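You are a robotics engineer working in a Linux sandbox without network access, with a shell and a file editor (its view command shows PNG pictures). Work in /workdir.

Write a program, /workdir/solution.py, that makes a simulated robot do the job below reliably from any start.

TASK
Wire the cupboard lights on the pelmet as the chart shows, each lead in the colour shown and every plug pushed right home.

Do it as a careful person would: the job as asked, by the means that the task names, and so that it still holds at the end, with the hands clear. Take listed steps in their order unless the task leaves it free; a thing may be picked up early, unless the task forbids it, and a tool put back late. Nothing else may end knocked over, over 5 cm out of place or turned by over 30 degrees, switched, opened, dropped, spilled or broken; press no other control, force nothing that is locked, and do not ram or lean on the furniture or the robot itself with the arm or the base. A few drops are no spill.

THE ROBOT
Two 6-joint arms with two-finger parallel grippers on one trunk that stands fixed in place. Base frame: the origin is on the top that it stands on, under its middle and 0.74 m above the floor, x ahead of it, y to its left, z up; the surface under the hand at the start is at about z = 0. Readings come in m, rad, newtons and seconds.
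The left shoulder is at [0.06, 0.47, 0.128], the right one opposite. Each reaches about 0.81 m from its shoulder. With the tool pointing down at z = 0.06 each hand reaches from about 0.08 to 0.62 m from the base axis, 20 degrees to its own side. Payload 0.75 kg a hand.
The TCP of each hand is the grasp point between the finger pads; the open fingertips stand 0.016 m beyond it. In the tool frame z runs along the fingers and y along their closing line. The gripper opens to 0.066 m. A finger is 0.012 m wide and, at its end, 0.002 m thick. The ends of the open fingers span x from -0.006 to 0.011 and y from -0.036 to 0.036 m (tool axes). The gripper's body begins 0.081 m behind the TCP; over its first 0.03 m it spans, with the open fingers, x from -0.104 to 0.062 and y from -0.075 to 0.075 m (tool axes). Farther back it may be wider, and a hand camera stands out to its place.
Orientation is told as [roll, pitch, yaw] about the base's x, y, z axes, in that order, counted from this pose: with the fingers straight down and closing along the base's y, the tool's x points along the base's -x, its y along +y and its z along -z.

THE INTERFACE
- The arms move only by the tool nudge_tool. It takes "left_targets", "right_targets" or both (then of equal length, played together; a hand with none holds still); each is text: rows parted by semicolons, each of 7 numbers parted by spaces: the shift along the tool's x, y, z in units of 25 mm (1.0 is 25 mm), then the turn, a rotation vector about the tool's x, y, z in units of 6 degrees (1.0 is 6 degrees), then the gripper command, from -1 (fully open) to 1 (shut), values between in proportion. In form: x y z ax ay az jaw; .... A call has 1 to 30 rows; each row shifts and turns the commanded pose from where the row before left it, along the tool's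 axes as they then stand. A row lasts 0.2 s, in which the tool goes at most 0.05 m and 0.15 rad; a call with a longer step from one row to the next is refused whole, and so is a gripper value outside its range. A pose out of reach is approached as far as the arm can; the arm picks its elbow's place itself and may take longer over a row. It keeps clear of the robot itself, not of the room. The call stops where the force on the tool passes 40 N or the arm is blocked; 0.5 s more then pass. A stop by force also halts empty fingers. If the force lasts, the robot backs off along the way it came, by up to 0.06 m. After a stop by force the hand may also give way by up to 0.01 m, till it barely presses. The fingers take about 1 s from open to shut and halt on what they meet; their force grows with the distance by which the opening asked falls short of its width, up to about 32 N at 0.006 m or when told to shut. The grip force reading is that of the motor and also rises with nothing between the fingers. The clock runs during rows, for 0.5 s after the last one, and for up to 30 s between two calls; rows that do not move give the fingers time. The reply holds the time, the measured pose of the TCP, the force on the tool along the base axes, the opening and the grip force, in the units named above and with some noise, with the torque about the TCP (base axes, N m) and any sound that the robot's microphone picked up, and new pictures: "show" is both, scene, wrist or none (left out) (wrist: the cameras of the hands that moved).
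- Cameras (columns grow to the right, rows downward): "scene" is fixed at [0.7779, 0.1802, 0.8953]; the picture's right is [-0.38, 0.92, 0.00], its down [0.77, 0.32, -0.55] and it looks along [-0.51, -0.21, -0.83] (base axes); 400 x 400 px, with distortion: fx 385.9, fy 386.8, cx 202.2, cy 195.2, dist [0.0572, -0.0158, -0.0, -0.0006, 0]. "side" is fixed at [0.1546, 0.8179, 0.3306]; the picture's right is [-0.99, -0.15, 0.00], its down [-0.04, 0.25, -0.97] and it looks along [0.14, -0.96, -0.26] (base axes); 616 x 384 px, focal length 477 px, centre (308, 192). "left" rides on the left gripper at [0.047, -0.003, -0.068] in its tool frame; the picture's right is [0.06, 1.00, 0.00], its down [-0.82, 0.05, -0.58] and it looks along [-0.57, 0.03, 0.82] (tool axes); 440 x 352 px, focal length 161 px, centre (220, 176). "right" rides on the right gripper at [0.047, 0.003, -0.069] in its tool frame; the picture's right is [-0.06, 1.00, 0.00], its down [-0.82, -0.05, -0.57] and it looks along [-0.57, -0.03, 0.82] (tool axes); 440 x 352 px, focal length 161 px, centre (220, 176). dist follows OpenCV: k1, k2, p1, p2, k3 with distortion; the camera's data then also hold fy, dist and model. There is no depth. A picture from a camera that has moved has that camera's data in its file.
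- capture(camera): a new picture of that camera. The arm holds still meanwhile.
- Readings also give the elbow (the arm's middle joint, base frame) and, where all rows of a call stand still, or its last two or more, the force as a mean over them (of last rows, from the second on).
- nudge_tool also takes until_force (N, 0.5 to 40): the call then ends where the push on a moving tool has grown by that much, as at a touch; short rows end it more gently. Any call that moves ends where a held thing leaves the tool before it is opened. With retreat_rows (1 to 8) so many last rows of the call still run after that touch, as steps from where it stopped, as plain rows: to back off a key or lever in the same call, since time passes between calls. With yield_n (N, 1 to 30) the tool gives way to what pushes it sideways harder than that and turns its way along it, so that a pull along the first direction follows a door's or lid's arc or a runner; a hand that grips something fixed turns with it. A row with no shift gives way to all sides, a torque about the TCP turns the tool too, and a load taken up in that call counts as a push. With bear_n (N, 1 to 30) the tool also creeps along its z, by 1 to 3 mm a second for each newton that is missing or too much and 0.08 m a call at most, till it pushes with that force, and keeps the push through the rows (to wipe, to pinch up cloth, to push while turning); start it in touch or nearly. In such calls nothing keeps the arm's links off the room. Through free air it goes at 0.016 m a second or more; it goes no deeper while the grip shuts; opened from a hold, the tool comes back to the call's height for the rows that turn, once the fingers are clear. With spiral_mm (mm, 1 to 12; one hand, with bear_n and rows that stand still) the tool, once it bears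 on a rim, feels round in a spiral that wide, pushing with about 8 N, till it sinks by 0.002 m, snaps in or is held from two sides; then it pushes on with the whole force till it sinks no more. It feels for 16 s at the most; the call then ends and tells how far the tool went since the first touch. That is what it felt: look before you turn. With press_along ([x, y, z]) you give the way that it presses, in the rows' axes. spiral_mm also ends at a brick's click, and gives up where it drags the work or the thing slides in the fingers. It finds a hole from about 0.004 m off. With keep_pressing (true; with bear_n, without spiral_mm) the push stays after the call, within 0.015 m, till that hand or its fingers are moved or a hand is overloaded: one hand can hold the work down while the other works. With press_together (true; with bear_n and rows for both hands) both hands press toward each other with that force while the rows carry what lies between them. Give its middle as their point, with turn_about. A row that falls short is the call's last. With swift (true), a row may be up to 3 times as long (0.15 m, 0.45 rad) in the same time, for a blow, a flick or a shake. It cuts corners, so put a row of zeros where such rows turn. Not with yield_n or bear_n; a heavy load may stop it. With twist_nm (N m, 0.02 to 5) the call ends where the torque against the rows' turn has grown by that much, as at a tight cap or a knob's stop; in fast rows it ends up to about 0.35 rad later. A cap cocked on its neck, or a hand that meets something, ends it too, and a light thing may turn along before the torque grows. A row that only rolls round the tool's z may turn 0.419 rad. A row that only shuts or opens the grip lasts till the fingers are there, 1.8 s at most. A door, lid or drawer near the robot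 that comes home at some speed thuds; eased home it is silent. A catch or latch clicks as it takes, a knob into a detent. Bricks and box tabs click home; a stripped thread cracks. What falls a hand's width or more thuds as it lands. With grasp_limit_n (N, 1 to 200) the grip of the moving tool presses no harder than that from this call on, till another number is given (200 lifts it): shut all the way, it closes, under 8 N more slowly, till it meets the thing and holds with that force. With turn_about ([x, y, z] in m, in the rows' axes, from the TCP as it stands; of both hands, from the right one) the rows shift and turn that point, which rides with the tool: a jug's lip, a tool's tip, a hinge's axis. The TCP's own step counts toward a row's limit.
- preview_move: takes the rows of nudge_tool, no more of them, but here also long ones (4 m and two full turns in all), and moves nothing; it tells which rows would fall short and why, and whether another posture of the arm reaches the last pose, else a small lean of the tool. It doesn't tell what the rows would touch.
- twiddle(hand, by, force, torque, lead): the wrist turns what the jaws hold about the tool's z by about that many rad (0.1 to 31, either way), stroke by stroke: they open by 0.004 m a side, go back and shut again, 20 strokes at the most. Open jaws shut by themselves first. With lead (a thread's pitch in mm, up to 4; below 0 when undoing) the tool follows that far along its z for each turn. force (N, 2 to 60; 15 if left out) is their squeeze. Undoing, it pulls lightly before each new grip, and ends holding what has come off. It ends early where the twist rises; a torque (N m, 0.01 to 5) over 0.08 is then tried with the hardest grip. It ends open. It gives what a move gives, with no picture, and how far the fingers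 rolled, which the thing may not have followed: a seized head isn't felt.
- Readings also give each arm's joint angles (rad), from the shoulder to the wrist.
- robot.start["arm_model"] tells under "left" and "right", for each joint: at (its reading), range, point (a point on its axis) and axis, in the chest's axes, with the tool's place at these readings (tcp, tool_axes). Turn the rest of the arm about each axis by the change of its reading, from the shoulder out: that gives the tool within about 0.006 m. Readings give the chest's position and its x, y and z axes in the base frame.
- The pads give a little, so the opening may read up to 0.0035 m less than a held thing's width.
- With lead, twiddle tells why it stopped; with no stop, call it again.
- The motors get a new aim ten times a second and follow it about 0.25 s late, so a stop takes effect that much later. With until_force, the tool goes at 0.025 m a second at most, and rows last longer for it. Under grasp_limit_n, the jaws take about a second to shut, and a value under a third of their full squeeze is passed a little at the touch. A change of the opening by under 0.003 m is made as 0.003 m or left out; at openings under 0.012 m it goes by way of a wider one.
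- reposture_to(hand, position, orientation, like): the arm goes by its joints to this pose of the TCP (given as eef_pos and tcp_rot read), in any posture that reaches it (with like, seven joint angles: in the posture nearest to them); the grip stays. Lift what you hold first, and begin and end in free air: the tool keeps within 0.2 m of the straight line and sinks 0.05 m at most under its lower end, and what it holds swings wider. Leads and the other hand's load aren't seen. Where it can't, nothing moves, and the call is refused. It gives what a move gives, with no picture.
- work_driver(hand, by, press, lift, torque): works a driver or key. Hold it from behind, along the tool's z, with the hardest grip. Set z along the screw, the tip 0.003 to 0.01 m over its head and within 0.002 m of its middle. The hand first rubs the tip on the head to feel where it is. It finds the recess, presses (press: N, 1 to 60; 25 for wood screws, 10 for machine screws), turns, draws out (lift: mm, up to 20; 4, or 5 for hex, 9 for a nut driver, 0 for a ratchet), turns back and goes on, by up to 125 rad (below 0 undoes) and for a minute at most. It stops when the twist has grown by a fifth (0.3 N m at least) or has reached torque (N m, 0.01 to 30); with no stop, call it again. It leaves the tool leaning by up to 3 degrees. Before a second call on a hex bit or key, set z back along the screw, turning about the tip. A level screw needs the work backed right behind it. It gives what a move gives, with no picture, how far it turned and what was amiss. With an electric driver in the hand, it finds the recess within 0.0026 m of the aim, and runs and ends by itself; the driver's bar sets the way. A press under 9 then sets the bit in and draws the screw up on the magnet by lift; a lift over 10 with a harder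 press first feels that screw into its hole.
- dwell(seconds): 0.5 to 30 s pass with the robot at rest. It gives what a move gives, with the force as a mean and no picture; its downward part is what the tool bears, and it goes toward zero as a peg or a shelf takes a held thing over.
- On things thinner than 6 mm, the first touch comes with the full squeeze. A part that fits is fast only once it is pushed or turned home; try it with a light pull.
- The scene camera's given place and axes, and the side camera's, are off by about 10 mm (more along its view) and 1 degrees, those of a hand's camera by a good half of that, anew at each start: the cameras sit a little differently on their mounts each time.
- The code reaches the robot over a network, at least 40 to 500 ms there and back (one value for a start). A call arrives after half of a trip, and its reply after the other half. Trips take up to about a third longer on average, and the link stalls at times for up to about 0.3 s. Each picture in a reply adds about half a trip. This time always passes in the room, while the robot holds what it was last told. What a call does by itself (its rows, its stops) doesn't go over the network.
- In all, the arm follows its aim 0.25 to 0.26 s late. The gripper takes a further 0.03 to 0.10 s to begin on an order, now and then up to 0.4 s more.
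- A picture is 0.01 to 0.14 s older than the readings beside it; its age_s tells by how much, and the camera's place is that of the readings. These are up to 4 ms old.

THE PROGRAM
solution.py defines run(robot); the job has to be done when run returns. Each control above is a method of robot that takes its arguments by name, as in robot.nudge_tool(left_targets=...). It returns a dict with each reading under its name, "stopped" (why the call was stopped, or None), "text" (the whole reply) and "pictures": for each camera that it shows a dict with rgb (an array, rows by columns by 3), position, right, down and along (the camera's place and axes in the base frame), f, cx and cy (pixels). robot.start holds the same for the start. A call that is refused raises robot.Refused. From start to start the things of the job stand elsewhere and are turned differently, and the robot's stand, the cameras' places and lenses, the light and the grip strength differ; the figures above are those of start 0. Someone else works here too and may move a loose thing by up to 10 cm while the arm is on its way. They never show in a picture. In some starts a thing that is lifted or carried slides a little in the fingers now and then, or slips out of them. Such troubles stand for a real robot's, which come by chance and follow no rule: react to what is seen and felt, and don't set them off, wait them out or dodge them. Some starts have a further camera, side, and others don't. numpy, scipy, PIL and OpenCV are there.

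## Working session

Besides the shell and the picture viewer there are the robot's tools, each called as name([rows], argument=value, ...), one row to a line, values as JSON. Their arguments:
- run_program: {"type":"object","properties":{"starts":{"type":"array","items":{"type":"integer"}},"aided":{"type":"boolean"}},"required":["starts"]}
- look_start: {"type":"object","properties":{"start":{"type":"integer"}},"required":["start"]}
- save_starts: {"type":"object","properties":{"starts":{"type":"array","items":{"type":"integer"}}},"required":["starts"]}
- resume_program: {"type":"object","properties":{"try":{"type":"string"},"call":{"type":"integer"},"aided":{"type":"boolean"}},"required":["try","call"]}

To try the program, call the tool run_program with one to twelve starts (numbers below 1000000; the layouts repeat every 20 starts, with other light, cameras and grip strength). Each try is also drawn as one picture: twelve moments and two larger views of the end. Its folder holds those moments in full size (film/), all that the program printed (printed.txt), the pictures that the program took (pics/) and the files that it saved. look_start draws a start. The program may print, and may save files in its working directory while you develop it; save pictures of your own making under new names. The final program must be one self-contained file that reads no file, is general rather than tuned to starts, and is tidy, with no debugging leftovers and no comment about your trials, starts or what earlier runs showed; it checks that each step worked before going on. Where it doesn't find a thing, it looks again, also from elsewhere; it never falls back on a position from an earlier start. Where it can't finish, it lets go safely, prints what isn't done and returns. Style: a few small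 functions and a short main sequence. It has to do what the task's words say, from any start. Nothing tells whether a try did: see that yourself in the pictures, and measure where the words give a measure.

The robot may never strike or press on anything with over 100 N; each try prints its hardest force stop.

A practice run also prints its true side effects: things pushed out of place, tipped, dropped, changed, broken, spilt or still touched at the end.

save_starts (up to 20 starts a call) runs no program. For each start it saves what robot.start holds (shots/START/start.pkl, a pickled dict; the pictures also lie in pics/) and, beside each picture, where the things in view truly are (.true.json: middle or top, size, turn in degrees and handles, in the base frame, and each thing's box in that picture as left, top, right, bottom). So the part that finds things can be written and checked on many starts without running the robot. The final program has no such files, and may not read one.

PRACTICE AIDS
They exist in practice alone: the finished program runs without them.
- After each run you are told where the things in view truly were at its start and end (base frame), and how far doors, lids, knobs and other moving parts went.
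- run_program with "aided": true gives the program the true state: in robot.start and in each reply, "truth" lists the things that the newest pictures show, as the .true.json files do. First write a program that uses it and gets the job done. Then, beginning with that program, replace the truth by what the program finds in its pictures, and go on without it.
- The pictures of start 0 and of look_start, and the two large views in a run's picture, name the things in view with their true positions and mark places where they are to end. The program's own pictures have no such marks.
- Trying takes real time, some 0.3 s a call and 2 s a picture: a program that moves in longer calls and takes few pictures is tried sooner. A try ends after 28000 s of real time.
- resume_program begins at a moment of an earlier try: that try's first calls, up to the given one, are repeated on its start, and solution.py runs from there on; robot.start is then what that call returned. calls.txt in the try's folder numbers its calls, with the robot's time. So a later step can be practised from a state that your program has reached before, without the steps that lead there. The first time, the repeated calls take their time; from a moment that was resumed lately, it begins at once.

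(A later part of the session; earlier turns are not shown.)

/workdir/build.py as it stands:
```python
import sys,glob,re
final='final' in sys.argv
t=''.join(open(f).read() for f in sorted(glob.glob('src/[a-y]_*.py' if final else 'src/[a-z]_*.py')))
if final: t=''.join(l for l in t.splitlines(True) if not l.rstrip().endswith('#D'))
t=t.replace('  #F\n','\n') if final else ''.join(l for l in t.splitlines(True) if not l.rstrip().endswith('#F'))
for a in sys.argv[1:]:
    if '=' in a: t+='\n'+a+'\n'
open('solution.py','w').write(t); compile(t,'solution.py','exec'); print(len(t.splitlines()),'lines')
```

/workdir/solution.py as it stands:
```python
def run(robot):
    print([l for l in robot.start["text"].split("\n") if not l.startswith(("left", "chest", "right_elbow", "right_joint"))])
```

```bash
cd /workdir; cat runs/033_start339/printed.txt | uniq -c | tail -40; ls runs/033_start339 runs/035_start339
```

```text
      1 Setback: stopped in row 5 (left hand): the force on the tool passed its limit at 40 N (the readings are from after the stop); the commanded pose is now the measured one
      1 Setback: stopped in row 5 (right hand): the force on the tool passed its limit at 40 N (the readings are from after the stop); the commanded pose is now the measured one
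      1 Setback: stopped in row 5 (left hand): the force on the tool passed its limit at 40 N (the readings are from after the stop); the commanded pose is now the measured one
      1 Setback: stopped in row 6 (left hand): the force on the tool passed its limit at 40 N (the readings are from after the stop); the commanded pose is now the measured one
      1 Setback: stopped in row 6 (left hand): the arm was blocked; the commanded pose is now the measured one
      1 Setback: stopped in row 6 (left hand): the force on the tool passed its limit at 40 N (the readings are from after the stop); the commanded pose is now the measured one
      2 Setback: stopped in row 5 (right hand): the force on the tool passed its limit at 40 N (the readings are from after the stop); the commanded pose is now the measured one
      1 Setback: stopped in row 6 (left hand): the force on the tool passed its limit at 40 N (the readings are from after the stop); the commanded pose is now the measured one
      1 Setback: stopped in row 6 (left hand): the arm was blocked; the commanded pose is now the measured one
      3 Setback: stopped in row 5 (right hand): the force on the tool passed its limit at 40 N (the readings are from after the stop); the commanded pose is now the measured one
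      2 Setback: stopped in row 6 (right hand): the force on the tool passed its limit at 40 N (the readings are from after the stop); the commanded pose is now the measured one
      1 Setback: stopped in row 5 (right hand): the force on the tool passed its limit at 40 N (the readings are from after the stop); the commanded pose is now the measured one
      1 Setback: stopped in row 6 (right hand): the arm was blocked; the commanded pose is now the measured one
      1 Setback: the plug lies too near the pelmet
      1 Setback: the fingers hold the wrong thing
      1 Setback: the hand would meet the robot's body
      1 Setback: the cable can't be reached
      1 Setback: the hand would meet the robot's body
      1 Setback: the cable can't be reached
      1 Setback: the plug lies too near the pelmet
      1 Setback: the fingers hold the wrong thing
      1 Setback: stopped in row 6 (right hand): the force on the tool passed its limit at 40 N (the readings are from after the stop); the commanded pose is now the measured one
      1 Setback: the hand would meet the robot's body
      1 Setback: the plug lies too near the pelmet
      1 Setback: the fingers hold the wrong thing
      1 Setback: the plug lies too near the pelmet
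      1 Setback: the fingers hold the wrong thing
      1 Setback: the plug lies too near the pelmet
      1 Setback: the fingers hold the wrong thing
      1 Setback: the plug lies too near the pelmet
      1 Setback: the fingers hold the wrong thing
      1 Setback: the plug lies too near the pelmet
      1 Setback: the fingers hold the wrong thing
      1 Setback: the plug lies too near the pelmet
      1 Setback: stopped in row 3 (right hand): the force on the tool changed by as much as was asked; the commanded pose now lies on the row's line, as far along as the tool got
      1 Setback: the plug lies too near the pelmet
      1 Setback: the fingers hold the wrong thing
      1 Setback: no further plug can be found and reached
      1 Not done: the blue lead between sockets 12 and 13 from the left.
runs/033_start339:
calls.txt
film
film.png
pics
printed.txt
solution.py

runs/035_start339:
calls.txt
film
film.png
printed.txt
solution.py
```

```bash
cd /workdir && python build.py final && cmp solution.py final_v2.py; grep -n -B22 -A30 "doesn't go in\|SETBACK stopped.*\n" runs/031_start259/notes.txt | cut -c1-170 | head -120
```

```text
1072 lines
2-48 red 229,236:0.79/0.93 212,286:0.77/0.96 284,157:0.77/0.94 278,101:0.70/0.91 139,89:0.34/0.90 160,159:0.33/0.54 [(6.01, {0: 1, 1: 0, 2: 2, 6: 3}), (5.99, {0: 0, 1: 1,
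3-48 blue 302,263:0.90/0.98 315,210:0.88/0.98 174,-266:0.75/0.95 246,-215:0.69/0.95 226,243:0.63/0.84 136,-290:0.46/0.94 299,202:0.40/0.98 286,258:0.39/0.37 172,240:0.35/
4-48 white 268,-15:1.19/0.94 231,-80:1.16/0.99 174,-369:1.14/0.99 162,-302:1.13/0.90 239,-138:1.07/0.97 274,36:0.95/0.99 126,93:0.32/0.89 [(8.43, {5: 5, 7: 0, 8: 1, 10: 4
5-48 plan 0.08
6-48 
7-STEP white [ 0.274  0.036 -0.314  0.955] 5 left -0.0
8-51 fit table 1.39 [-2.8  0.   0. ] [-0.  -0.2 -1.9] at [0.272 0.038 0.007] 
9-51 hover 1.1529266834259033 0.030717965
10-53    err [ 0.901  0.353 -0.783]
11-54    err [0.182 0.41  0.525]
12-55 width 0.0117
13-55 risk 0.0
14-59 fit hand 1.08 [ 0.7 -1.1  0. ] [ 0.3  1.  -0.8] at [0.317 0.047 0.035] 
15-61 fit hand 1.10 [-0.  -0.1 -0. ] [ 0.1  0.1 -0.1] at [0.327 0.048 0.034] 
16-64 entry 0.0 [ 3.846 -0.63  -1.157]
17-65 press 7 [ 8.831 -0.02  -1.631] False
18-66 press 13 [10.882  0.112 -1.727] False
19-67    >> None ['heard: snap']
20-67 press 17.5 [15.558  0.264 -1.527] True
21-68 relaxed [ 1.512 -0.687 -1.207]
22-69 NOTE slack 0.07247820266756431
23-69    >> stopped in row 5 (left hand): the force on the tool passed its limit at 40 N (the readings are from after the stop); the commanded pose is now the measured on
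24:69 SETBACK stopped in row 5 (left hand): the force on the tool passed its limit at 40 N (the readings are from after the stop); the commanded pose is now the measured 
25-69 press 31 [15.422 -0.952 -0.357] True
26-82 red 229,238:0.81/0.94 214,288:0.76/0.96 289,159:0.74/0.93 305,108:0.73/0.94 278,101:0.20/0.86 [(7.74, {0: 1, 1: 0, 2: 2, 6: 3}), (7.72, {0: 0, 1: 1, 2: 2, 6: 3})]
27-82 blue 315,210:0.90/0.98 301,263:0.90/0.98 174,-266:0.75/0.95 246,-215:0.69/0.96 226,244:0.57/0.88 136,-290:0.46/0.94 298,206:0.39/0.38 285,258:0.35/0.41 166,240:0.34
28-82 white 174,-369:1.14/0.99 162,-302:1.13/0.90 270,-21:0.82/0.94 230,-88:0.59/0.97 234,-140:0.38/0.97 [(7.74, {7: 2, 8: 3, 10: 4, 9: 1, 13: 0}), (7.71, {7: 2, 8: 4, 10
29-82 plan 0.07
30-82 
31-STEP white [ 0.27  -0.021 -0.209  0.823] 7 right 0.0
32-85 fit table 1.39 [-2.2  0.2  0. ] [-0.1 -0.2 -2.7] at [ 0.266 -0.017  0.007] 
33-85 hover 1.1512134075164795 0.012682655
34-87    err [1.165 3.256 0.245]
35-88    err [-0.534 -1.128 -0.623]
36-89 width 0.012
37-89 risk 0.0009389962007663292
38-93 fit hand 0.98 [ 1.  -0.1  0.2] [ 0.4  0.7 -0.1] at [ 0.317 -0.038  0.036] 
39-95 fit hand 1.03 [ 0.4 -0.2 -0.1] [0.1 1.  0.1] at [ 0.328 -0.038  0.035] 
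40-98 entry 0.0 [2.197 0.531 0.001]
41-99 press 7 [ 9.117 -0.238 -1.614] False
42-100 press 13 [11.219 -0.128 -1.775] False
43-101    >> None ['heard: snap']
44-101 press 17.5 [15.536  0.033 -1.77 ] True
45-102 relaxed [ 1.534 -0.449 -1.466]
46-103 NOTE slack 0.07284837582657266
47-103    >> stopped in row 5 (right hand): the force on the tool passed its limit at 40 N (the readings are from after the stop); the commanded pose is now the measured 
48:103 SETBACK stopped in row 5 (right hand): the force on the tool passed its limit at 40 N (the readings are from after the stop); the commanded pose is now the measure
49-103 press 31 [15.537  0.591 -0.723] True
50-116 red 305,108:0.85/0.84 229,238:0.81/0.99 288,161:0.78/0.92 214,288:0.76/0.96 182,65:0.49/0.90 140,196:0.45/0.94 289,101:0.44/0.19 152,131:0.44/0.92 271,154:0.43/0.5
51-116 blue 301,263:0.90/0.98 311,205:0.86/0.98 175,-266:0.77/0.94 246,-215:0.72/0.95 226,244:0.57/0.84 180,169:0.48/0.80 158,165:0.47/0.98 135,-290:0.44/0.95 138,167:0.4
52-116 white 162,-302:1.10/0.91 174,-369:1.08/0.99 231,-80:1.06/0.99 240,-136:0.99/0.98 328,68:0.53/0.99 338,-29:0.44/1.00 184,66:0.32/0.62 310,66:0.31/0.99 [(6.88, {8: 2
53-116 plan 0.11
54-116 
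55-STEP red [0.305 0.108 0.209 0.852] 6 left -0.0
56-119 fit table 1.10 [-1.8 -0.9 -0. ] [-0.  -0.2 -1.6] at [0.303 0.105 0.006] 
57-119 hover 0.893547534942627 0.10527505
58-121    err [ 1.94  -3.254  0.807]
59-122    err [-0.365  0.353  0.452]
60-123 width 0.0117
61-123 risk 0.0029324318024754143
62-127 fit hand 0.98 [-0.2 -0.9  0.1] [ 0.1  1.5 -0.1] at [ 0.32  -0.004  0.034] 
63-129 fit hand 0.96 [-0.2 -0.1  0.1] [-0.2  0.8 -0.3] at [ 0.333 -0.005  0.035] 
64-132 entry 0.0 [ 2.756 -0.036 -1.153]
65-133 press 7 [ 5.249  0.113 -1.309] False
66-134    >> None ['heard: snap']
67-134 press 13 [10.181  0.328 -1.165] True
68-135 relaxed [ 0.774 -0.352 -1.167]
69-136 NOTE slack 0.07626156696110085
70-136    >> stopped in row 4 (left hand): the force on the tool passed its limit at 41 N (the readings are from after the stop); the commanded pose is now the measured o
71:136 SETBACK stopped in row 4 (left hand): the force on the tool passed its limit at 41 N (the readings are from after the stop); the commanded pose is now the measured
72-136 press 31 [10.41  -0.492 -0.419] True
73-149 red 289,157:0.80/0.94 229,238:0.77/0.93 214,288:0.77/0.94 [(5.95, {0: 2, 1: 1, 2: 0}), (5.93, {0: 1, 1: 2, 2: 0})]
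74-149 blue 301,263:0.89/0.99 315,210:0.89/0.98 175,-266:0.77/0.94 246,-215:0.72/0.96 228,244:0.64/0.86 135,-290:0.44/0.95 298,206:0.37/0.38 141,-212:0.36/0.95 165,240:0.
75-149 white 162,-302:1.10/0.91 174,-369:1.08/0.99 228,-88:0.61/0.97 232,-139:0.32/0.25 [(3.39, {8: 2, 10: 3, 9: 0, 13: 1}), (3.36, {8: 3, 10: 2, 9: 0, 13: 1})]
76-149 plan 0.08
77-149 
78-STEP blue [0.315 0.21  0.209 0.885] 4 left -0.0
79-152 fit table 1.24 [-3.4 -1.3 -0. ] [ 0.  -0.1 -0.2] at [0.312 0.208 0.006] 
80-152 hover 1.0029016733169556 0.053786322
81-154    err [ 2.055 -2.669  2.251]
82-155    err [-1.76   1.686 -1.856]
83-156    err [ 0.49  -0.386  0.396]
84-157 width 0.0117
85-157 risk 0.022217799389255492
86-161 fit hand 1.03 [ 1.  -0.8 -0. ] [ 0.   2.1 -0.2] at [0.318 0.083 0.033] 
87-163 fit hand 1.04 [-0.  -0.2 -0.1] [ 0.1  0.2 -0.3] at [0.327 0.085 0.032] 
88-166 entry 0.0 [ 2.571 -1.091 -0.928]
89-167 press 7 [ 7.786  0.261 -1.385] False
90-168 press 13 [10.145  0.461 -1.602] False
91-169 press 17.5 [11.631  0.866 -1.557] False
92-170    >> None ['heard: snap']
93-170 press 22 [15.32   0.528 -1.559] True
94-171 relaxed [ 2.01  -0.316 -1.803]
95-172 NOTE slack 0.0698255971111754
96-172    >> stopped in row 5 (left hand): the force on the tool passed its limit at 40 N (the readings are from after the stop); the commanded pose is now the measured o
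97:172 SETBACK stopped in row 5 (left hand): the force on the tool passed its limit at 40 N (the readings are from after the stop); the commanded pose is now the measured
98-172 press 31 [15.557 -0.568 -0.222] True
99-185 red 286,157:0.81/0.85 232,233:0.80/0.93 212,288:0.77/0.94 184,213:0.52/0.57 209,228:0.49/0.30 168,200:0.38/0.92 [(6.05, {0: 2, 1: 1, 2: 0}), (6.03, {0: 1, 1: 2, 2:
100-185 blue 301,263:0.90/0.95 175,-266:0.77/0.94 246,-215:0.72/0.96 190,216:0.47/0.79 211,229:0.46/0.84 135,-290:0.44/0.95 170,205:0.41/0.94 334,80:0.34/0.97 139,-212:0.
101-185 white 162,-302:1.10/0.91 174,-369:1.08/0.99 232,-86:0.59/0.98 232,-139:0.20/0.22 [(3.39, {8: 2, 10: 3, 9: 0, 13: 1}), (3.37, {8: 3, 10: 2, 9: 0, 13: 1})]
102-185 plan 0.08
103-185 
104-STEP red [0.286 0.157 0.419 0.814] 2 left -0.0
105-188 fit table 1.11 [-2.6 -1.2 -0. ] [ 0.1 -0.3  0.8] at [0.287 0.156 0.006] 
106-188 hover 0.8961786031723022 0.06798306
107-190    err [ 1.638 -1.45   1.129]
108-191    err [ 0.088  1.95  -1.949]
109-192    err [ 1.011 -0.587  0.915]
110-193 width 0.0117
111-193 risk 0.001974128027225191
112-197 fit hand 0.97 [ 1.3 -0.8  0. ] [-0.   2.9 -0.6] at [0.322 0.212 0.035] 
113-199 fit hand 0.95 [-0.1 -0.2 -0. ] [-0.1  0.3 -0.4] at [0.331 0.214 0.033] 
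114-202 entry 0.0 [ 2.722 -0.429 -0.573]
115-203 press 7 [ 4.595 -0.149 -0.482] False
116-204 press 13 [ 7.719  0.206 -0.563] False
117-205    >> None ['heard: snap']
118-205 press 17.5 [10.856  0.243 -0.624] True
119-206 relaxed [ 1.71  -0.667 -1.43 ]
120-207 NOTE slack 0.06339730506148496
121-207    >> stopped in row 5 (left hand): the force on the tool passed its limit at 40 N (the readings are from after the stop); the commanded pose is now the measured grep: warning: stray \ before n
```

```bash
cd /workdir && cat src/z_dev.py | head -90; cat prs.py; cat tr.py
```

```text
import pickle, time, traceback
np.set_printoptions(suppress=True, precision=3, linewidth=250, legacy="1.25")
ADVERSE, DROP = 0, 0
DEV = dict(notes=open("notes.txt", "w"), log=[], calls=0, t=0.0, truth=None)


def dev_note(*a):
    print(DEV["calls"], *a, file=DEV["notes"], flush=True)


def dev_view(arm, view, found):
    DEV["log"].append(dict(kind="view", call=DEV["calls"], side=arm.side, q=arm.q, pose=view.pose, hand=view.hand, opening=view.opening, found=found, rgb=view.rgb.astype(np.uint8), f=view.focal, centre=view.centre, mean=arm.calibration.mean, play=arm.calibration.play, truth=DEV["truth"]))


def dev_shot(arm, q, picture):
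    DEV["log"].append(dict(kind="shot", call=DEV["calls"], side=arm.side, q=q, mount=arm.mount, picture={k: picture[k] for k in ("rgb", "f", "cx", "cy")}, mean=arm.calibration.mean, cov=arm.calibration.cov))


def dev_drop(arm):
    if np.random.rand() < DROP:
        dev_note("NOTE test release")
        arm.grip(AJAR)
        arm.move(raised(arm.pose(), 0.03))
        arm.grip(0)


def dev_move(arm, reply):
    DEV["log"].append(dict(kind="move", call=DEV["calls"], side=arm.side, q=arm.q, aim=arm.aim, sag=arm.sag.copy(), friction=arm.friction.copy(), force=reply[arm.side + "_force"], width=arm.width, t=reply["time_s"], pose=arm.pose()))
    extra = [l for l in reply["text"].split("\n") if not l.startswith(("left", "right", "chest", "time", "stops so far"))]
    if extra or reply["stopped"]:
        dev_note("   >>", reply["stopped"], extra)


def dev_truth(pose):
    T = [t for t in DEV["truth"] or [] if "plug" in t["name"]]
    if T:
        t = min(T, key=lambda t: np.linalg.norm(t["centre"] - pose[:3, 3]))
        return t["name"], t["centre"], t["yaw"], t["tilt"]


def dev_fit(view, pose, prior, strength, spread):
    tag = "table" if spread[0] > 2.8 * MM else "hand"
    d = np.linalg.inv(prior) @ pose
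    DEV["log"].append(dict(kind="fit", call=DEV["calls"], tag=tag, pose=pose, prior=prior, strength=strength))
    dev_note("fit", tag, "%.2f" % strength, (d[:3, 3] / MM).round(1), (turn_of(d) / DEG).round(1), "at", pose[:3, 3], dev_truth(pose) or "")


def dev_look(arm):
    if DEV["truth"] is not None:
        arm.send([arm.aim], show="wrist")
        dev_note("truth", dev_truth(arm.pose()))


def dev_map(table):
    im = table.rgb.clip(0, 255).astype(np.uint8).transpose(1, 0, 2)[::-1, ::-1, ::-1]
    cv2.imwrite("map%03d.jpg" % DEV["calls"], im)


class DevRobot:
    def __init__(self, robot):
        self.robot, self.start, self.Refused = robot, robot.start, robot.Refused

    def __getattr__(self, name):
        def call(**k):
            reply = getattr(self.robot, name)(**k)
            DEV["calls"] += 1
            DEV["t"] = reply.get("time_s", DEV["t"])
            if reply.get("pictures"):
                DEV["truth"] = reply.get("truth")
            return reply
        return call


job = run


def run(robot):
    began = time.time()
    try:
        job(DevRobot(robot))
    except Exception:
        print(traceback.format_exc()[-700:])
    print("calls", DEV["calls"], "robot s", round(DEV["t"]), "real s", round(time.time() - began))
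    pickle.dump(DEV["log"], open("log.pkl", "wb"))
import sys,re,glob,os
def nums(s): return [float(x) for x in re.findall(r'-?\d+\.?\d*(?:e-?\d+)?',s)]
for d in sorted(sum([glob.glob('runs/'+a+'*') for a in sys.argv[1:]],[])):
    if not os.path.exists(d+'/notes.txt'): continue
    R={}
    for l in open(d+'/notes.txt'):
        w=l.split()
        if len(w)<2: continue
        if w[0]=='STEP': n=nums(l); s=int(n[4]); side=w[-2][0]
        elif w[1]=='press':
            f=nums(' '.join(w[2:]))[0]
            if 'True' in l: R.setdefault(s,''); R[s]+='%d'%f+side
            elif f>=35: R.setdefault(s,''); R[s]+='x'
    print(d[5:].ljust(12),' '.join(R.get(s,'-').ljust(5) for s in range(14)))
from vw import *
run=sys.argv[1]; L=log(run)
for rng in sys.argv[2:]:
    a,b=map(int,rng.split('-'))
    for e in L:
        if a<=e['call']<=b:
            if e['kind']=='move': print(e['call'],e['side'][0],(e['pose'][:3,3]*1e3).round(1),'F',np.array(e['force']).round(0),'dq',((e['aim']-e['q'])*1e3).round(0),'sag',(e['sag']*1e3).round(0)[:3],'w%.1f'%(e['width']*1e3))
            if e['kind']=='fit': print('   fit',((e['pose']@(hand((-2.5*MM,0,15.5*MM),pitch=20*DEG)))[:3,3]*1e3).round(1))
    print()
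```

```bash
cd /workdir && grep -n "press 3[358] .*False" runs/03[012]_*/notes.txt | cut -c1-120; grep -n -A24 "press 26.5 .*False" runs/031_start259/notes.txt | cut -c1-150 | head -70; python prs.py 030 031 032
```

```text
runs/031_start239/notes.txt:405:648 press 35 [10.597  0.76  -6.857] False
runs/031_start239/notes.txt:406:649 press 38 [11.918  0.779 -7.737] False
runs/031_start239/notes.txt:407:650 press 33 [12.883  0.701 -8.938] False
runs/031_start239/notes.txt:416:664 press 35 [ 25.055 -10.681  -0.658] False
runs/031_start239/notes.txt:420:665 press 38 [24.792 -9.783 -0.698] False
runs/031_start239/notes.txt:423:666 press 33 [24.894 -9.578 -0.887] False
runs/031_start259/notes.txt:289:452 press 35 [ 9.19  -0.352  0.189] False
runs/031_start259/notes.txt:293:453 press 38 [ 9.898 -0.521  0.019] False
runs/031_start259/notes.txt:297:454 press 33 [11.817 -0.462 -0.319] False
284:450 press 26.5 [9.    0.293 0.054] False
285-451 press 31 [ 9.18   0.239 -0.014] False
286-452 NOTE slack 0.0627407432248192
287-452    >> stopped in row 3 (right hand): the force on the tool passed its limit at 40 N (the readings are from after the stop); the commanded pose
288-452 SETBACK stopped in row 3 (right hand): the force on the tool passed its limit at 40 N (the readings are from after the stop); the commanded po
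289-452 press 35 [ 9.19  -0.352  0.189] False
290-453 NOTE slack 0.06708503985402456
291-453    >> stopped in row 5 (right hand): the force on the tool passed its limit at 40 N (the readings are from after the stop); the commanded pose
292-453 SETBACK stopped in row 5 (right hand): the force on the tool passed its limit at 40 N (the readings are from after the stop); the commanded po
293-453 press 38 [ 9.898 -0.521  0.019] False
294-454 NOTE slack 0.05821859018276355
295-454    >> stopped in row 6 (right hand): the force on the tool passed its limit at 40 N (the readings are from after the stop); the commanded pose
296-454 SETBACK stopped in row 6 (right hand): the force on the tool passed its limit at 40 N (the readings are from after the stop); the commanded po
297-454 press 33 [11.817 -0.462 -0.319] False
298-456    >> stopped in row 6 (right hand): the force on the tool passed its limit at 40 N (the readings are from after the stop); the commanded pose
299-456 SETBACK stopped in row 6 (right hand): the force on the tool passed its limit at 40 N (the readings are from after the stop); the commanded po
300-474 blue 271,-270:0.84/0.94 258,-211:0.67/0.95 328,179:0.63/0.93 332,110:0.61/0.98 188,157:0.47/0.90 290,169:0.42/0.58 314,108:0.42/0.98 185,91:0.
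301-474 white 174,-369:1.13/0.99 191,-309:1.04/0.99 336,-29:0.58/1.00 335,69:0.53/1.00 330,-70:0.43/1.00 316,66:0.36/0.94 214,55:0.35/0.99 161,-302:0.
302-474 plan 0.00
303-474 
304-STEP blue [ 0.258 -0.211  0.419  0.672] 11 right 0.0
305-477 fit table 1.17 [-0.1 -1.6 -0. ] [ 0.  -0.  -2.4] at [ 0.256 -0.211  0.006] 
306-477 hover 0.9562395811080933 0.029392723
307-479    err [-0.424  0.732  0.08 ]
308-480    err [0.838 1.56  1.417]
030_start201 13l31l 13l31l 17l31l 17l31l 22l31l 17l31l 17l31l 13r31r 22r31r 22r31r 26r31r 22r31r 22r31r 26r31r
030_start208 17l31l 22l31l 13l31l 22l31l 17l31l 17r31r 17r31r 17r31r 22r31r 22r31r 17r31r 22r31r 26r31r 17r31r
030_start212 17l31l 17l31l 17l31l 17l31l 17l31l 17l31l 17l31l 22r31r 22r31r 17r31r 22r31r 26r31r 22r31r 13r31r
030_start213 22l31l 22l31l 17l31l 22l31l 22l31l 31l31l 17l31l 22r31r 22r31r 22r31r 22r31r 22r31r 31r31r 22r31r
030_start219 17l31l 17l31l 17l31l 13l31l 17l31l 13l31l 35l31l 17r31r 22r31r 17r31r 22r31r 22r31r 17r31r 31r31r
030_start228 22l31l 13l31l 17l31l 17l31l 17l31l 26r31r 17r31r 26r31r 17r31r 26r31r 26r31r 31r31r 26r31r 22r31r
030_start233 22l31l 17l31l 17l31l 31l31l 17l31l 17l31l 13l31l 22r31r 17r31r 17r31r 22r31r 22r31r 22r31r 31r31r
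030_start239 17l31l 17l31l 17l31l 26l31l 26l31l 22l31l 22l31l 17r31r 22r31r 13r31r 22r31r 17r31r 17r31r 22r31r
031_start200 26l31l 22l31l 17l31l 17l31l 26l31l 17r31r 13r31r 26r31r 22r31r 26r31r 22r31r 26r31r 26r31r 22r31r
031_start203 13l31l 22l31l 22l31l 31l31l 26l31l 26l31l 22l31l 17r31r 22r31r 17r31r 26r31r 22r31r 22r31r 17r31r
031_start207 26l31l 22l31l 17l31l 22l31l 22l31l 17l31l 17l31l 17r31r 35r31r 17r31r 17r31r 26r31r 26r31r 31r31r
031_start209 22l31l 17l31l 17l31l 17l31l 22l31l 17l31l 17l31l 22r31r 22r31r 22r31r 22r31r 22r31r 22r31r 31r31r
031_start215 22l31l 17l31l 17l31l 22l31l 35l31l 26l31l 13r31r 22l31l 17r31r 26r31r 17r31r 26r31r 22r31r 26r31r
031_start218 22l31l 17l31l 17l31l 26l31l 22l31l 22l31l 17l31l 22r31r 22r31r 17r31r 22r31r 17r31r 31r31r 26r31r
031_start239 17l31l 17l31l 22l31l 22l31l 22l31l 17l31l 22l31l 17r31r 22r31r 17r31r 22r31r 13r31r 22r31r xxxx17r31r
031_start259 17l31l 17l31l 17l31l 22l31l 22l31l 17l31l 13l31l 17r31r 17r31r 26r31r 17r31r 22r31r xx22r31r 22r31r
032_start221 17l31l 22l31l 22l31l 17l31l 26l31l 22l31l 17l31l 13r31r 17r31r 17r31r 17r31r 26r31r 26r31r 22r31r
032_start232 26l31l 17l31l 13l31l 17l31l 17l31l 22l31l 17l31l 22r31r 26r31r 26r31r 22r31r 22r31r 26r31r 22r31r
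032_start248 26l31l 17l31l 22l31l 26l31l 17l31l 22r31r 17r31r 26r31r 17r31r 26r31r 22r31r 26r31r 17r31r 26r31r
032_start279 26l31l 13l31l 22l31l 22l31l 26l31l 17l31l 26l31l 17r31r 22r31r 17r31r 22r31r 26r31r 17r31r 22r31r
032_start299 22l31l 17l31l 13l31l 22l31l 26l31l 31l31l 22l31l 13r31r 17r31r 13r31r 17r31r 26r31r 17r31r 26r31r
032_start319 26l31l 17l31l 22l31l 22l31l 17l31l 22l31l 35l31l 17r31r 22r31r 17r31r 22r31r 22r31r 22r31r 26r31r
```

```bash
cd /workdir && sed -n 268,345p runs/031_start259/notes.txt | cut -c1-150; python tr.py 031_start259 444-462
```

```text
429 plan 0.04
429 
STEP blue [ 0.177 -0.268  0.419  0.79 ] 12 right 0.0
432 fit table 1.14 [-1.1 -1.1 -0. ] [0.  0.2 0.6] at [ 0.181 -0.27   0.006] 
432 hover 0.9290246367454529 0.056513686
434    err [-0.073 -0.648 -0.174]
435    err [-0.381  0.205 -0.4  ]
436 width 0.012
436 risk 4.367957090976589e-13
440 fit hand 1.08 [ 1.  -0.4 -0.1] [ 0.2 -2.5 -0.8] at [ 0.321 -0.262  0.033] 
442 fit hand 1.02 [ 0.2 -0.1 -0.2] [ 0.2 -1.1 -0.2] at [ 0.33  -0.262  0.032] 
445 entry 0.0 [ 2.822 -0.526 -0.523]
446 press 7 [ 2.941 -0.303 -0.545] False
447 press 13 [7.826 0.044 0.552] False
448 press 17.5 [8.873 0.191 0.354] False
449 press 22 [8.915 0.287 0.089] False
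450 press 26.5 [9.    0.293 0.054] False
451 press 31 [ 9.18   0.239 -0.014] False
452 NOTE slack 0.0627407432248192
452    >> stopped in row 3 (right hand): the force on the tool passed its limit at 40 N (the readings are from after the stop); the commanded pose is 
452 SETBACK stopped in row 3 (right hand): the force on the tool passed its limit at 40 N (the readings are from after the stop); the commanded pose i
452 press 35 [ 9.19  -0.352  0.189] False
453 NOTE slack 0.06708503985402456
453    >> stopped in row 5 (right hand): the force on the tool passed its limit at 40 N (the readings are from after the stop); the commanded pose is 
453 SETBACK stopped in row 5 (right hand): the force on the tool passed its limit at 40 N (the readings are from after the stop); the commanded pose i
453 press 38 [ 9.898 -0.521  0.019] False
454 NOTE slack 0.05821859018276355
454    >> stopped in row 6 (right hand): the force on the tool passed its limit at 40 N (the readings are from after the stop); the commanded pose is 
454 SETBACK stopped in row 6 (right hand): the force on the tool passed its limit at 40 N (the readings are from after the stop); the commanded pose i
454 press 33 [11.817 -0.462 -0.319] False
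456    >> stopped in row 6 (right hand): the force on the tool passed its limit at 40 N (the readings are from after the stop); the commanded pose is 
456 SETBACK stopped in row 6 (right hand): the force on the tool passed its limit at 40 N (the readings are from after the stop); the commanded pose i
474 blue 271,-270:0.84/0.94 258,-211:0.67/0.95 328,179:0.63/0.93 332,110:0.61/0.98 188,157:0.47/0.90 290,169:0.42/0.58 314,108:0.42/0.98 185,91:0.41/0
474 white 174,-369:1.13/0.99 191,-309:1.04/0.99 336,-29:0.58/1.00 335,69:0.53/1.00 330,-70:0.43/1.00 316,66:0.36/0.94 214,55:0.35/0.99 161,-302:0.20/0
474 plan 0.00
474 
STEP blue [ 0.258 -0.211  0.419  0.672] 11 right 0.0
477 fit table 1.17 [-0.1 -1.6 -0. ] [ 0.  -0.  -2.4] at [ 0.256 -0.211  0.006] 
477 hover 0.9562395811080933 0.029392723
479    err [-0.424  0.732  0.08 ]
480    err [0.838 1.56  1.417]
481    err [-0.168 -0.943 -0.936]
482 width 0.012
482 risk 0.003743182624698694
486 fit hand 1.02 [ 0.4 -0.4 -0.1] [ 0.3  0.6 -0.3] at [ 0.316 -0.195  0.032] 
488 fit hand 1.00 [-0. -0.  0.] [ 0.2  0.3 -0. ] at [ 0.33  -0.197  0.033] 
491 entry 0.0 [ 3.42  -0.218 -0.686]
492 press 7 [ 6.867 -0.044 -0.698] False
493 press 13 [ 9.255  0.254 -0.623] False
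494 press 17.5 [11.964  0.116 -0.548] False
495    >> None ['heard: snap']
495 press 22 [14.267  0.429 -0.416] True
496 relaxed [ 1.466 -0.74  -0.989]
497 NOTE slack 0.06486843393302699
497    >> stopped in row 6 (right hand): the arm was blocked; the commanded pose is now the measured one ['stopped in row 6 (right hand): the arm was 
497 SETBACK stopped in row 6 (right hand): the arm was blocked; the commanded pose is now the measured one
497 press 31 [14.447  0.207 -0.014] True
510 blue 286,-276:0.82/0.94 325,178:0.63/0.95 326,109:0.53/0.98 190,-295:0.53/0.83 145,-271:0.48/0.93 180,154:0.45/0.87 159,-281:0.43/0.80 166,101:0.3
510 white 174,-369:1.03/1.00 199,-309:0.92/0.92 338,69:0.53/1.00 148,-271:0.53/0.98 338,-29:0.48/1.00 229,52:0.38/0.82 185,-298:0.33/0.33 [(4.32, {9: 
510 plan 0.01
510 
STEP blue [ 0.286 -0.276  0.314  0.822] 12 right 0.0
513 fit table 1.19 [ 0.1 -1.9 -0. ] [ 0.1 -0.  -0.5] at [ 0.287 -0.279  0.006] 
513 hover 0.9309250712394714 0.042475246
515    err [ 2.743 -0.242 -0.334]
516    err [ 0.343 -1.209 -0.348]
517 width 0.012
517 risk 1.886470103616514e-05
521 fit hand 1.03 [ 0.7 -0.4 -0.1] [ 0.4  0.8 -0.9] at [ 0.32  -0.262  0.034] 
523 fit hand 1.00 [ 0.1 -0.1 -0.1] [ 0.3 -0.1 -0.1] at [ 0.332 -0.26   0.032] 
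526 entry 0.0 [ 3.785 -0.278 -0.686]
527 press 7 [ 5.256 -0.235 -1.042] False
528 press 13 [ 8.167 -0.037 -0.573] False
529 press 17.5 [ 9.66   0.13  -0.637] False
530    >> None ['heard: snap']
530 press 22 [14.403  0.038  0.024] True
531 relaxed [ 1.694 -1.164 -0.708]
532 press 31 [14.586  0.758 -0.079] True
444 r [ 336.  -261.    49.3] F [-4. -3.  1.] dq [  1.  -3. -14.  -7.  -5.   4.] sag [  0. -17.  -6.] w11.7
445 r [ 340.8 -260.    47.9] F [-8. -6.  3.] dq [ -9.  -1. -22.   7.  -2. -12.] sag [  3. -15.  -7.] w11.7
446 r [ 341.2 -260.8   48.5] F [-13.  -2.   5.] dq [-32.  -5. -21.  -8.  -7.  -7.] sag [  3. -15.  -7.] w11.7
447 r [ 346.  -260.4   49.4] F [-13.  -0.  -1.] dq [-47. -11. -18. -15.  -6.   2.] sag [  3. -15.  -7.] w11.7
448 r [ 347.2 -260.3   49.4] F [-24.  -2.   4.] dq [-72.  -8. -30. -22. -12.  -1.] sag [  3. -15.  -7.] w11.7
449 r [ 347.3 -260.2   49.3] F [-29.  -1.   4.] dq [-89.  -7. -35. -37. -17.   7.] sag [  3. -15.  -7.] w11.7
450 r [ 347.4 -260.1   49.3] F [-36.   0.   3.] dq [-106.   -8.  -39.  -45.  -21.    6.] sag [  3. -15.  -7.] w11.7
451 r [ 347.6 -260.1   49.3] F [-39.   2.   0.] dq [-125.  -10.  -40.  -50.  -30.    2.] sag [  3. -15.  -7.] w11.7
452 r [ 347.6 -260.7   49.5] F [ 2.  0. -3.] dq [  3. -15.  -7.  -4.  -2.  -1.] sag [  3. -15.  -7.] w11.7
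453 r [ 348.3 -260.8   49.3] F [ 2.  0. -3.] dq [  3. -15.  -7.  -4.  -2.  -1.] sag [  3. -15.  -7.] w11.7
454 r [ 350.2 -260.9   48.9] F [ 2. -0. -2.] dq [  3. -15.  -7.  -4.  -2.  -1.] sag [  3. -15.  -7.] w11.7
455 r [ 350.2 -260.9   48.8] F [-2. -0.  0.] dq [  3. -15.  -7.  -4.  -1.  -1.] sag [  3. -15.  -7.] w11.7
456 r [ 341.2 -261.2   49.2] F [-13.  -6.   7.] dq [  3. -15.  -7.  -4.  -2.  -1.] sag [  3. -15.  -7.] w12.0
457 r [ 341.2 -260.9   49.1] F [-14.  -7.   7.] dq [  2. -16.  -5.  -6.  -4.  -1.] sag [  3. -15.  -7.] w11.7
458 r [ 323.7 -261.1   48.8] F [ 5.  4. -2.] dq [ 25. -39.  15. -12.   1.  19.] sag [  3. -15.  -7.] w11.7
459 r [ 325.9 -255.6  100. ] F [ 2.  0. -4.] dq [ 22. -42.   5. -10.   6.  15.] sag [  6. -18.  -4.] w11.7
460 r [ 267.8 -271.2  101.1] F [ 4.  5. -2.] dq [ 33. -35.  11. -12.  16.  25.] sag [  6. -21.  -1.] w11.7
461 r [ 264.9 -271.1   23.5] F [1. 1. 3.] dq [ 32. -13.   6. -15.  13.  32.] sag [  9. -22.   2.] w11.7
462 r [ 267.4 -273.4   23.5] F [-2. -0. -1.] dq [ 22. -25.   3.  -8.   3.  14.] sag [ 12. -23.   1.] w11.7
```

```bash
cd /workdir && cat build.py && cat src/d_fit.py && cat src/f_plan.py
```

```text
import sys,glob,re
final='final' in sys.argv
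t=''.join(open(f).read() for f in sorted(glob.glob('src/[a-y]_*.py' if final else 'src/[a-z]_*.py')))
if final: t=''.join(l for l in t.splitlines(True) if not l.rstrip().endswith('#D'))
t=t.replace('  #F\n','\n') if final else ''.join(l for l in t.splitlines(True) if not l.rstrip().endswith('#F'))
for a in sys.argv[1:]:
    if '=' in a: t+='\n'+a+'\n'
open('solution.py','w').write(t); compile(t,'solution.py','exec'); print(len(t.splitlines()),'lines')


def plug_edges(pose, eye):
    """End points (n, 2, 3), in the plug's frame, of its edges that are seen from the eye."""
    eye = apply(np.linalg.inv(pose), eye)
    edges = []
    for along, a, b in ((0, 1, 2), (1, 0, 2), (2, 0, 1)):
        for sa, sb in ((1, 1), (1, -1), (-1, 1), (-1, -1)):
            if sa * eye[a] > BODY[a] or sb * eye[b] > BODY[b]:
                ends = np.zeros((2, 3))
                ends[:, along], ends[:, a], ends[:, b] = (-0.85, 0.85), sa, sb
                edges.append(ends * (BODY - 0.3 * MM))
    aside = np.cross([1, 0, 0], eye)
    aside /= np.linalg.norm(aside)
    for side in (aside, -aside):
        edges.append([[-14 * MM, 0, 0] + 4 * MM * side, [-TAIL, 0, 0] + 3 * MM * side])
    return np.array(edges)


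def fit_plug(view, pose, spread):
    """A plug's pose, shifted and turned within the six spreads till its edges lie on the picture's."""
    light = cv2.GaussianBlur(np.sqrt(view.rgb), (0, 0), 0.7)
    gradient = [cv2.Sobel(light, cv2.CV_32F, *order, scale=1 / 8) for order in ((1, 0), (0, 1))]
    edges = plug_edges(pose, view.pose[:3, 3])
    points = edges[:, :1] + np.linspace(0, 1, 8)[:, None] * (edges[:, 1:] - edges[:, :1])
    random, mean, scatter = np.random.default_rng(0), np.zeros(6), np.diag(np.square(spread))
    for count in (4000, 1500, 800, 500, 500, 500):
        pixels, jacobian = slope(lambda x: view.project(apply(pose @ frame(x[:3], x[3:]), points)).ravel(), mean)
        tries = random.multivariate_normal(mean, scatter, count)
        places = (pixels + (tries - mean) @ jacobian.T).reshape(count, len(edges), 8, 2)
        run = places[:, :, -1] - places[:, :, 0]
        across = [np.nan_to_num(sample(part, places)).mean(2) for part in gradient]
        strength = np.linalg.norm(across[0] * run[..., 1:] - across[1] * run[..., :1], axis=-1)
        length = np.linalg.norm(run, axis=-1)
        strength = np.sqrt(strength * length).sum(1) / length.sum(1)
        merit = np.log(strength + 1e-6) - 0.012 * np.sum(np.square(tries / spread), 1)
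        best = np.argsort(-merit)[:40]
        mean, scatter = tries[best].mean(0), 1.5 * np.cov(tries[best].T)
    dev_fit(view, pose @ frame(mean[:3], mean[3:]), pose, strength[best[0]], spread)  #D
    return pose @ frame(mean[:3], mean[3:])


def close(a, b, radius):
    return 1 / (1 + np.sum((a[:2] - b[:2]) ** 2) / radius ** 2)


def side_by_side(a, b):
    """How much two plugs lie as those of a lead that was laid out in a U."""
    along, across = (a[:2] - b[:2]) @ direction((a[2] + b[2]) / 2 + np.array([0, np.pi / 2])).T
    return np.exp(-(along / 0.02) ** 2 - ((abs(across) - 0.06) / 0.025) ** 2 + 10 * (np.cos(a[2] - b[2]) - 1))


def identify(table, colour, seats, free, known, misses):
    """Which plug of a colour on the table goes into which free socket, as {socket: spot}.

    The two plugs of a lead are told by the cable between them and by where they were known to be.
    Spots where a plug was sought in vain (misses) count for less.
    """
    entries = [sockets for shade, *sockets in CHART if shade == colour and free & set(sockets)]
    if not entries:
        return {}
    plugs = [plug for plug in table.plugs(colour) if plug[3] > 0.3]
    plugs += [np.r_[known[socket][:3], 0.2] for socket in free & set(known) & set(np.ravel(entries))
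              if all(close(known[socket], plug, 0.02) < 0.5 or np.cos(known[socket][2] - plug[2]) < 0
                     for plug in plugs)]
    pairs = [(known[socket], known[PARTNER[socket]]) for socket in np.ravel(entries)
             if {socket, PARTNER[socket]} <= free & set(known)]
    trails, ends = zip(*[table.follow(colour, plug) for plug in plugs]) if plugs else ((), ())

    def worth(choice):
        total = 0
        for socket, k in choice.items():
            total += min(plugs[k][3], trails[k][20, 3] / 20) - 0.3 - 3 * (plugs[k][1] - seats[socket][1]) ** 2
            total -= 0.5 * sum(close(plugs[k], miss, 0.02) for miss in misses)
        if len(choice) == 1:
            memory = close(plugs[k], known[socket], 0.025) if socket in known else 0
            return total + link(ends[k], seats[PARTNER[socket]], 25 * MM) + 0.5 * memory
        i, k = choice.values()
        links = link(ends[i], plugs[k], 8 * MM) + link(ends[k], plugs[i], 8 * MM)
        memory = max((close(plugs[i], a, 0.025) + close(plugs[k], b, 0.025) for a, b in pairs), default=0)
        return total + links + 0.5 * (memory + side_by_side(plugs[i], plugs[k]))

    beam = [(0, {})]
    for entry in entries:
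        loose = [socket for socket in entry if socket in free]
        choices = [dict(zip(loose, picks)) for picks in itertools.permutations(range(len(plugs)), len(loose))]
        options = [(worth(choice), choice) for choice in choices]
        beam += [(total + gain, {**chosen, **choice}) for total, chosen in beam for gain, choice in options
                 if gain > 0.3 * len(choice) and not set(choice.values()) & set(chosen.values())]
        beam = sorted(beam, key=lambda state: -state[0])[:300]
    dev_note(colour, " ".join("%.0f,%.0f:%.2f/%.2f" % (p[0] / MM, p[1] / MM, p[3], t[20, 3] / 20) for p, t in zip(plugs, trails)), [(round(float(w), 2), c) for w, c in beam[:2]])  #D
    return {socket: plugs[k] for socket, k in beam[0][1].items()}


def drape(a, b):
    """Points on the course that a lead is likely to take between its plugs at two spots."""
    t = np.linspace(0, 1, 40)[:, None]
    out_a, out_b = direction(a[2]), direction(b[2])
    chord = (1 - t) ** 2 * (1 + 2 * t) * (a[:2] + BODY[0] * out_a) + t ** 2 * (3 - 2 * t) * (b[:2] + BODY[0] * out_b)
    courses = chord - np.arange(0.15, 1.05, 0.03)[:, None, None] * t * (1 - t) * ((1 - t) * out_a + t * out_b)
    lengths = np.linalg.norm(np.diff(courses, axis=1), axis=2).sum(1)
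    return courses[np.argmin(abs(lengths - CABLE - 0.07))]


class Order:
    """Foresees where the cables of wired plugs will come to lie on the plugs that are still loose."""

    def __init__(self, seats, known):
        self.seats = seats
        self.spots = np.array([known.get(socket, seats[socket] - [0.1, 0, 0])[:3] for socket in range(14)])
        self.lead, self.costs = functools.cache(self.lead), functools.cache(self.costs)

    def lead(self, a, b, loose):
        """How much the lead between two sockets is in the way at each plug while these of its ends are loose."""
        course = drape(*(self.spots[end] if end in loose else self.seats[end] for end in (a, b)))
        risk = 0
        for behind, weight in ((0, 1), (0.03, 0.3)):
            places = self.spots[:, :2] - behind * direction(self.spots[:, 2])
            gaps = np.linalg.norm(places[:, None] - course, axis=2)
            gaps[a, :20] = gaps[b, 20:] = 1
            risk += weight * np.exp(-(gaps.min(1) / 0.023) ** 2)
        return risk * (len(loose) < 2)

    def risks(self, free):
        return sum(self.lead(a, b, frozenset(free & {a, b})) for _, a, b in CHART)

    def costs(self, free):
        """For each free socket, the least sum of risks till the end if its plug goes in next."""
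        risks = self.risks(free)
        return {socket: risks[socket] + min(self.costs(free - {socket}).values(), default=0) for socket in free}


def cramped(pelmet, spot):
    """Whether fingers that come down at a spot would meet the pelmet."""
    pose = np.linalg.inv(pelmet) @ lying(spot)
    return -pose[0, 3] < 0.015 + 0.03 * abs(pose[1, 0]) + 0.035 * max(-pose[0, 0], 0)


def elbow(arm, pose):
    """How far the elbow is bent at a pose; 0 if the arm can't come down on it."""
    try:
        return min(arm.solve(raised(pose, height))[2] for height in (0, 0.10 - pose[2, 3]))
    except Setback:
        return 0


def reach(arms, pelmet, plug, socket):
    """The arm that best takes the plug to the socket, and how far it rolls the plug there (None if it can't)."""
    options = []
    for arm in arms:
        taking = elbow(arm, lying(plug) @ GRIP)
        if taking > 0.3:
            options.append((0.1 * taking, arm, None))
            for roll in np.arange(0, 36, 5) * DEG * -arm.outward:
                bent = min(taking + 0.4, elbow(arm, seat(pelmet, socket, roll) @ GRIP))
                if bent > 0.5:
                    options.append((1 + min(bent, 0.85) + 0.05 * bent - 0.6 * abs(roll), arm, roll))
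    return max(options, default=(0, None, None), key=lambda option: option[0])[1:]
```

```bash
cd /workdir && cat > ins_t.py <<'E'
import glob,re,numpy as np
def nums(s): return [float(x) for x in re.findall(r'-?\d+\.?\d*(?:e-?\d+)?',s)]
good=[];bad=[]
for f in sorted(glob.glob('runs/02[4-9]*/notes.txt')+glob.glob('runs/03*/notes.txt')):
    cur=[]
    def flush():
        global cur
        if cur:
            (good if any(c[-1] for c in cur) else bad).append((f,col,cur))
        cur=[]
    for l in open(f):
        w=l.split()
        if len(w)<2: continue
        if w[0]=='STEP': flush(); col=w[1]
        elif w[1]=='entry': flush()
        elif w[1]=='press': n=nums(' '.join(w[2:])); cur.append(n[:4]+['True' in l])
    flush()
pin={'red':10,'blue':14,'white':14}
A=np.array([[np.hypot(c[2],c[3]),c[1]-pin[col],c[0]] for f,col,cur in good for c in cur if not c[-1] and c[0]>=13])
print(len(good),len(bad),len(A))
print('aside',np.percentile(A[:,0],[50,90,99,99.9,100]).round(1))
print('depth-pin before snap',np.percentile(A[:,1],[0,1,10,50,90,99,100]).round(1))
B=np.array([[c[1]-pin[col] for c in cur if c[-1]][0] for f,col,cur in good]); print('at snap',np.percentile(B,[0,1,10,50,90,99,100]).round(1))
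for f,col,cur in bad:
    if len(cur)>2: print(f[5:17],col,' '.join('%d:(%.0f %.0f %.0f)'%tuple(c[:4]) for c in cur))
E
python ins_t.py
```

```text
980 84 1859
aside [0.9 1.6 2.4 2.7 2.9]
depth-pin before snap [-8.2 -6.8 -5.7 -4.  -2.2 -0.6  1.2]
at snap [-7.5 -1.3 -0.5  0.5  1.5  2.3  3.7]
025_start86/ blue 7:(5 -0 -2) 13:(8 -0 -1) 17:(9 0 -1) 22:(10 -0 -1) 26:(10 -0 -2) 31:(10 -1 -2) 35:(10 -1 -2) 40:(14 -0 -1)
027_start102 blue 7:(6 0 -1) 13:(8 0 -1) 17:(9 -1 -1) 22:(9 -1 -1) 26:(10 -1 -0) 31:(12 -1 -0) 35:(12 0 -0) 38:(13 0 -0) 33:(13 0 -0)
027_start102 blue 7:(7 0 -0) 13:(9 0 -0) 17:(10 -0 -0) 22:(10 -0 -0) 26:(12 -1 -0) 31:(12 -1 -0) 35:(12 0 -0) 38:(13 0 -0) 33:(13 0 -0)
029_start159 blue 7:(6 0 0) 13:(8 0 0) 17:(9 0 -0) 22:(10 0 0) 26:(10 0 -0) 31:(10 -0 -0) 35:(10 -0 -0) 38:(10 -0 -0) 33:(10 -0 -0)
031_start239 white 7:(5 1 0) 13:(5 1 -0) 17:(6 1 -1) 22:(6 1 -2) 26:(7 1 -4) 31:(9 1 -5) 35:(11 1 -7) 38:(12 1 -8) 33:(13 1 -9)
031_start239 white 7:(11 -4 -1) 13:(11 -3 -2) 17:(11 -3 -3) 22:(12 -3 -3) 26:(13 -3 -5) 31:(18 -6 -4) 35:(25 -11 -1) 38:(25 -10 -1) 33:(25 -10 -1)
031_start259 blue 7:(3 -0 -1) 13:(8 0 1) 17:(9 0 0) 22:(9 0 0) 26:(9 0 0) 31:(9 0 -0) 35:(9 -0 0) 38:(10 -1 0) 33:(12 -0 -0)
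```

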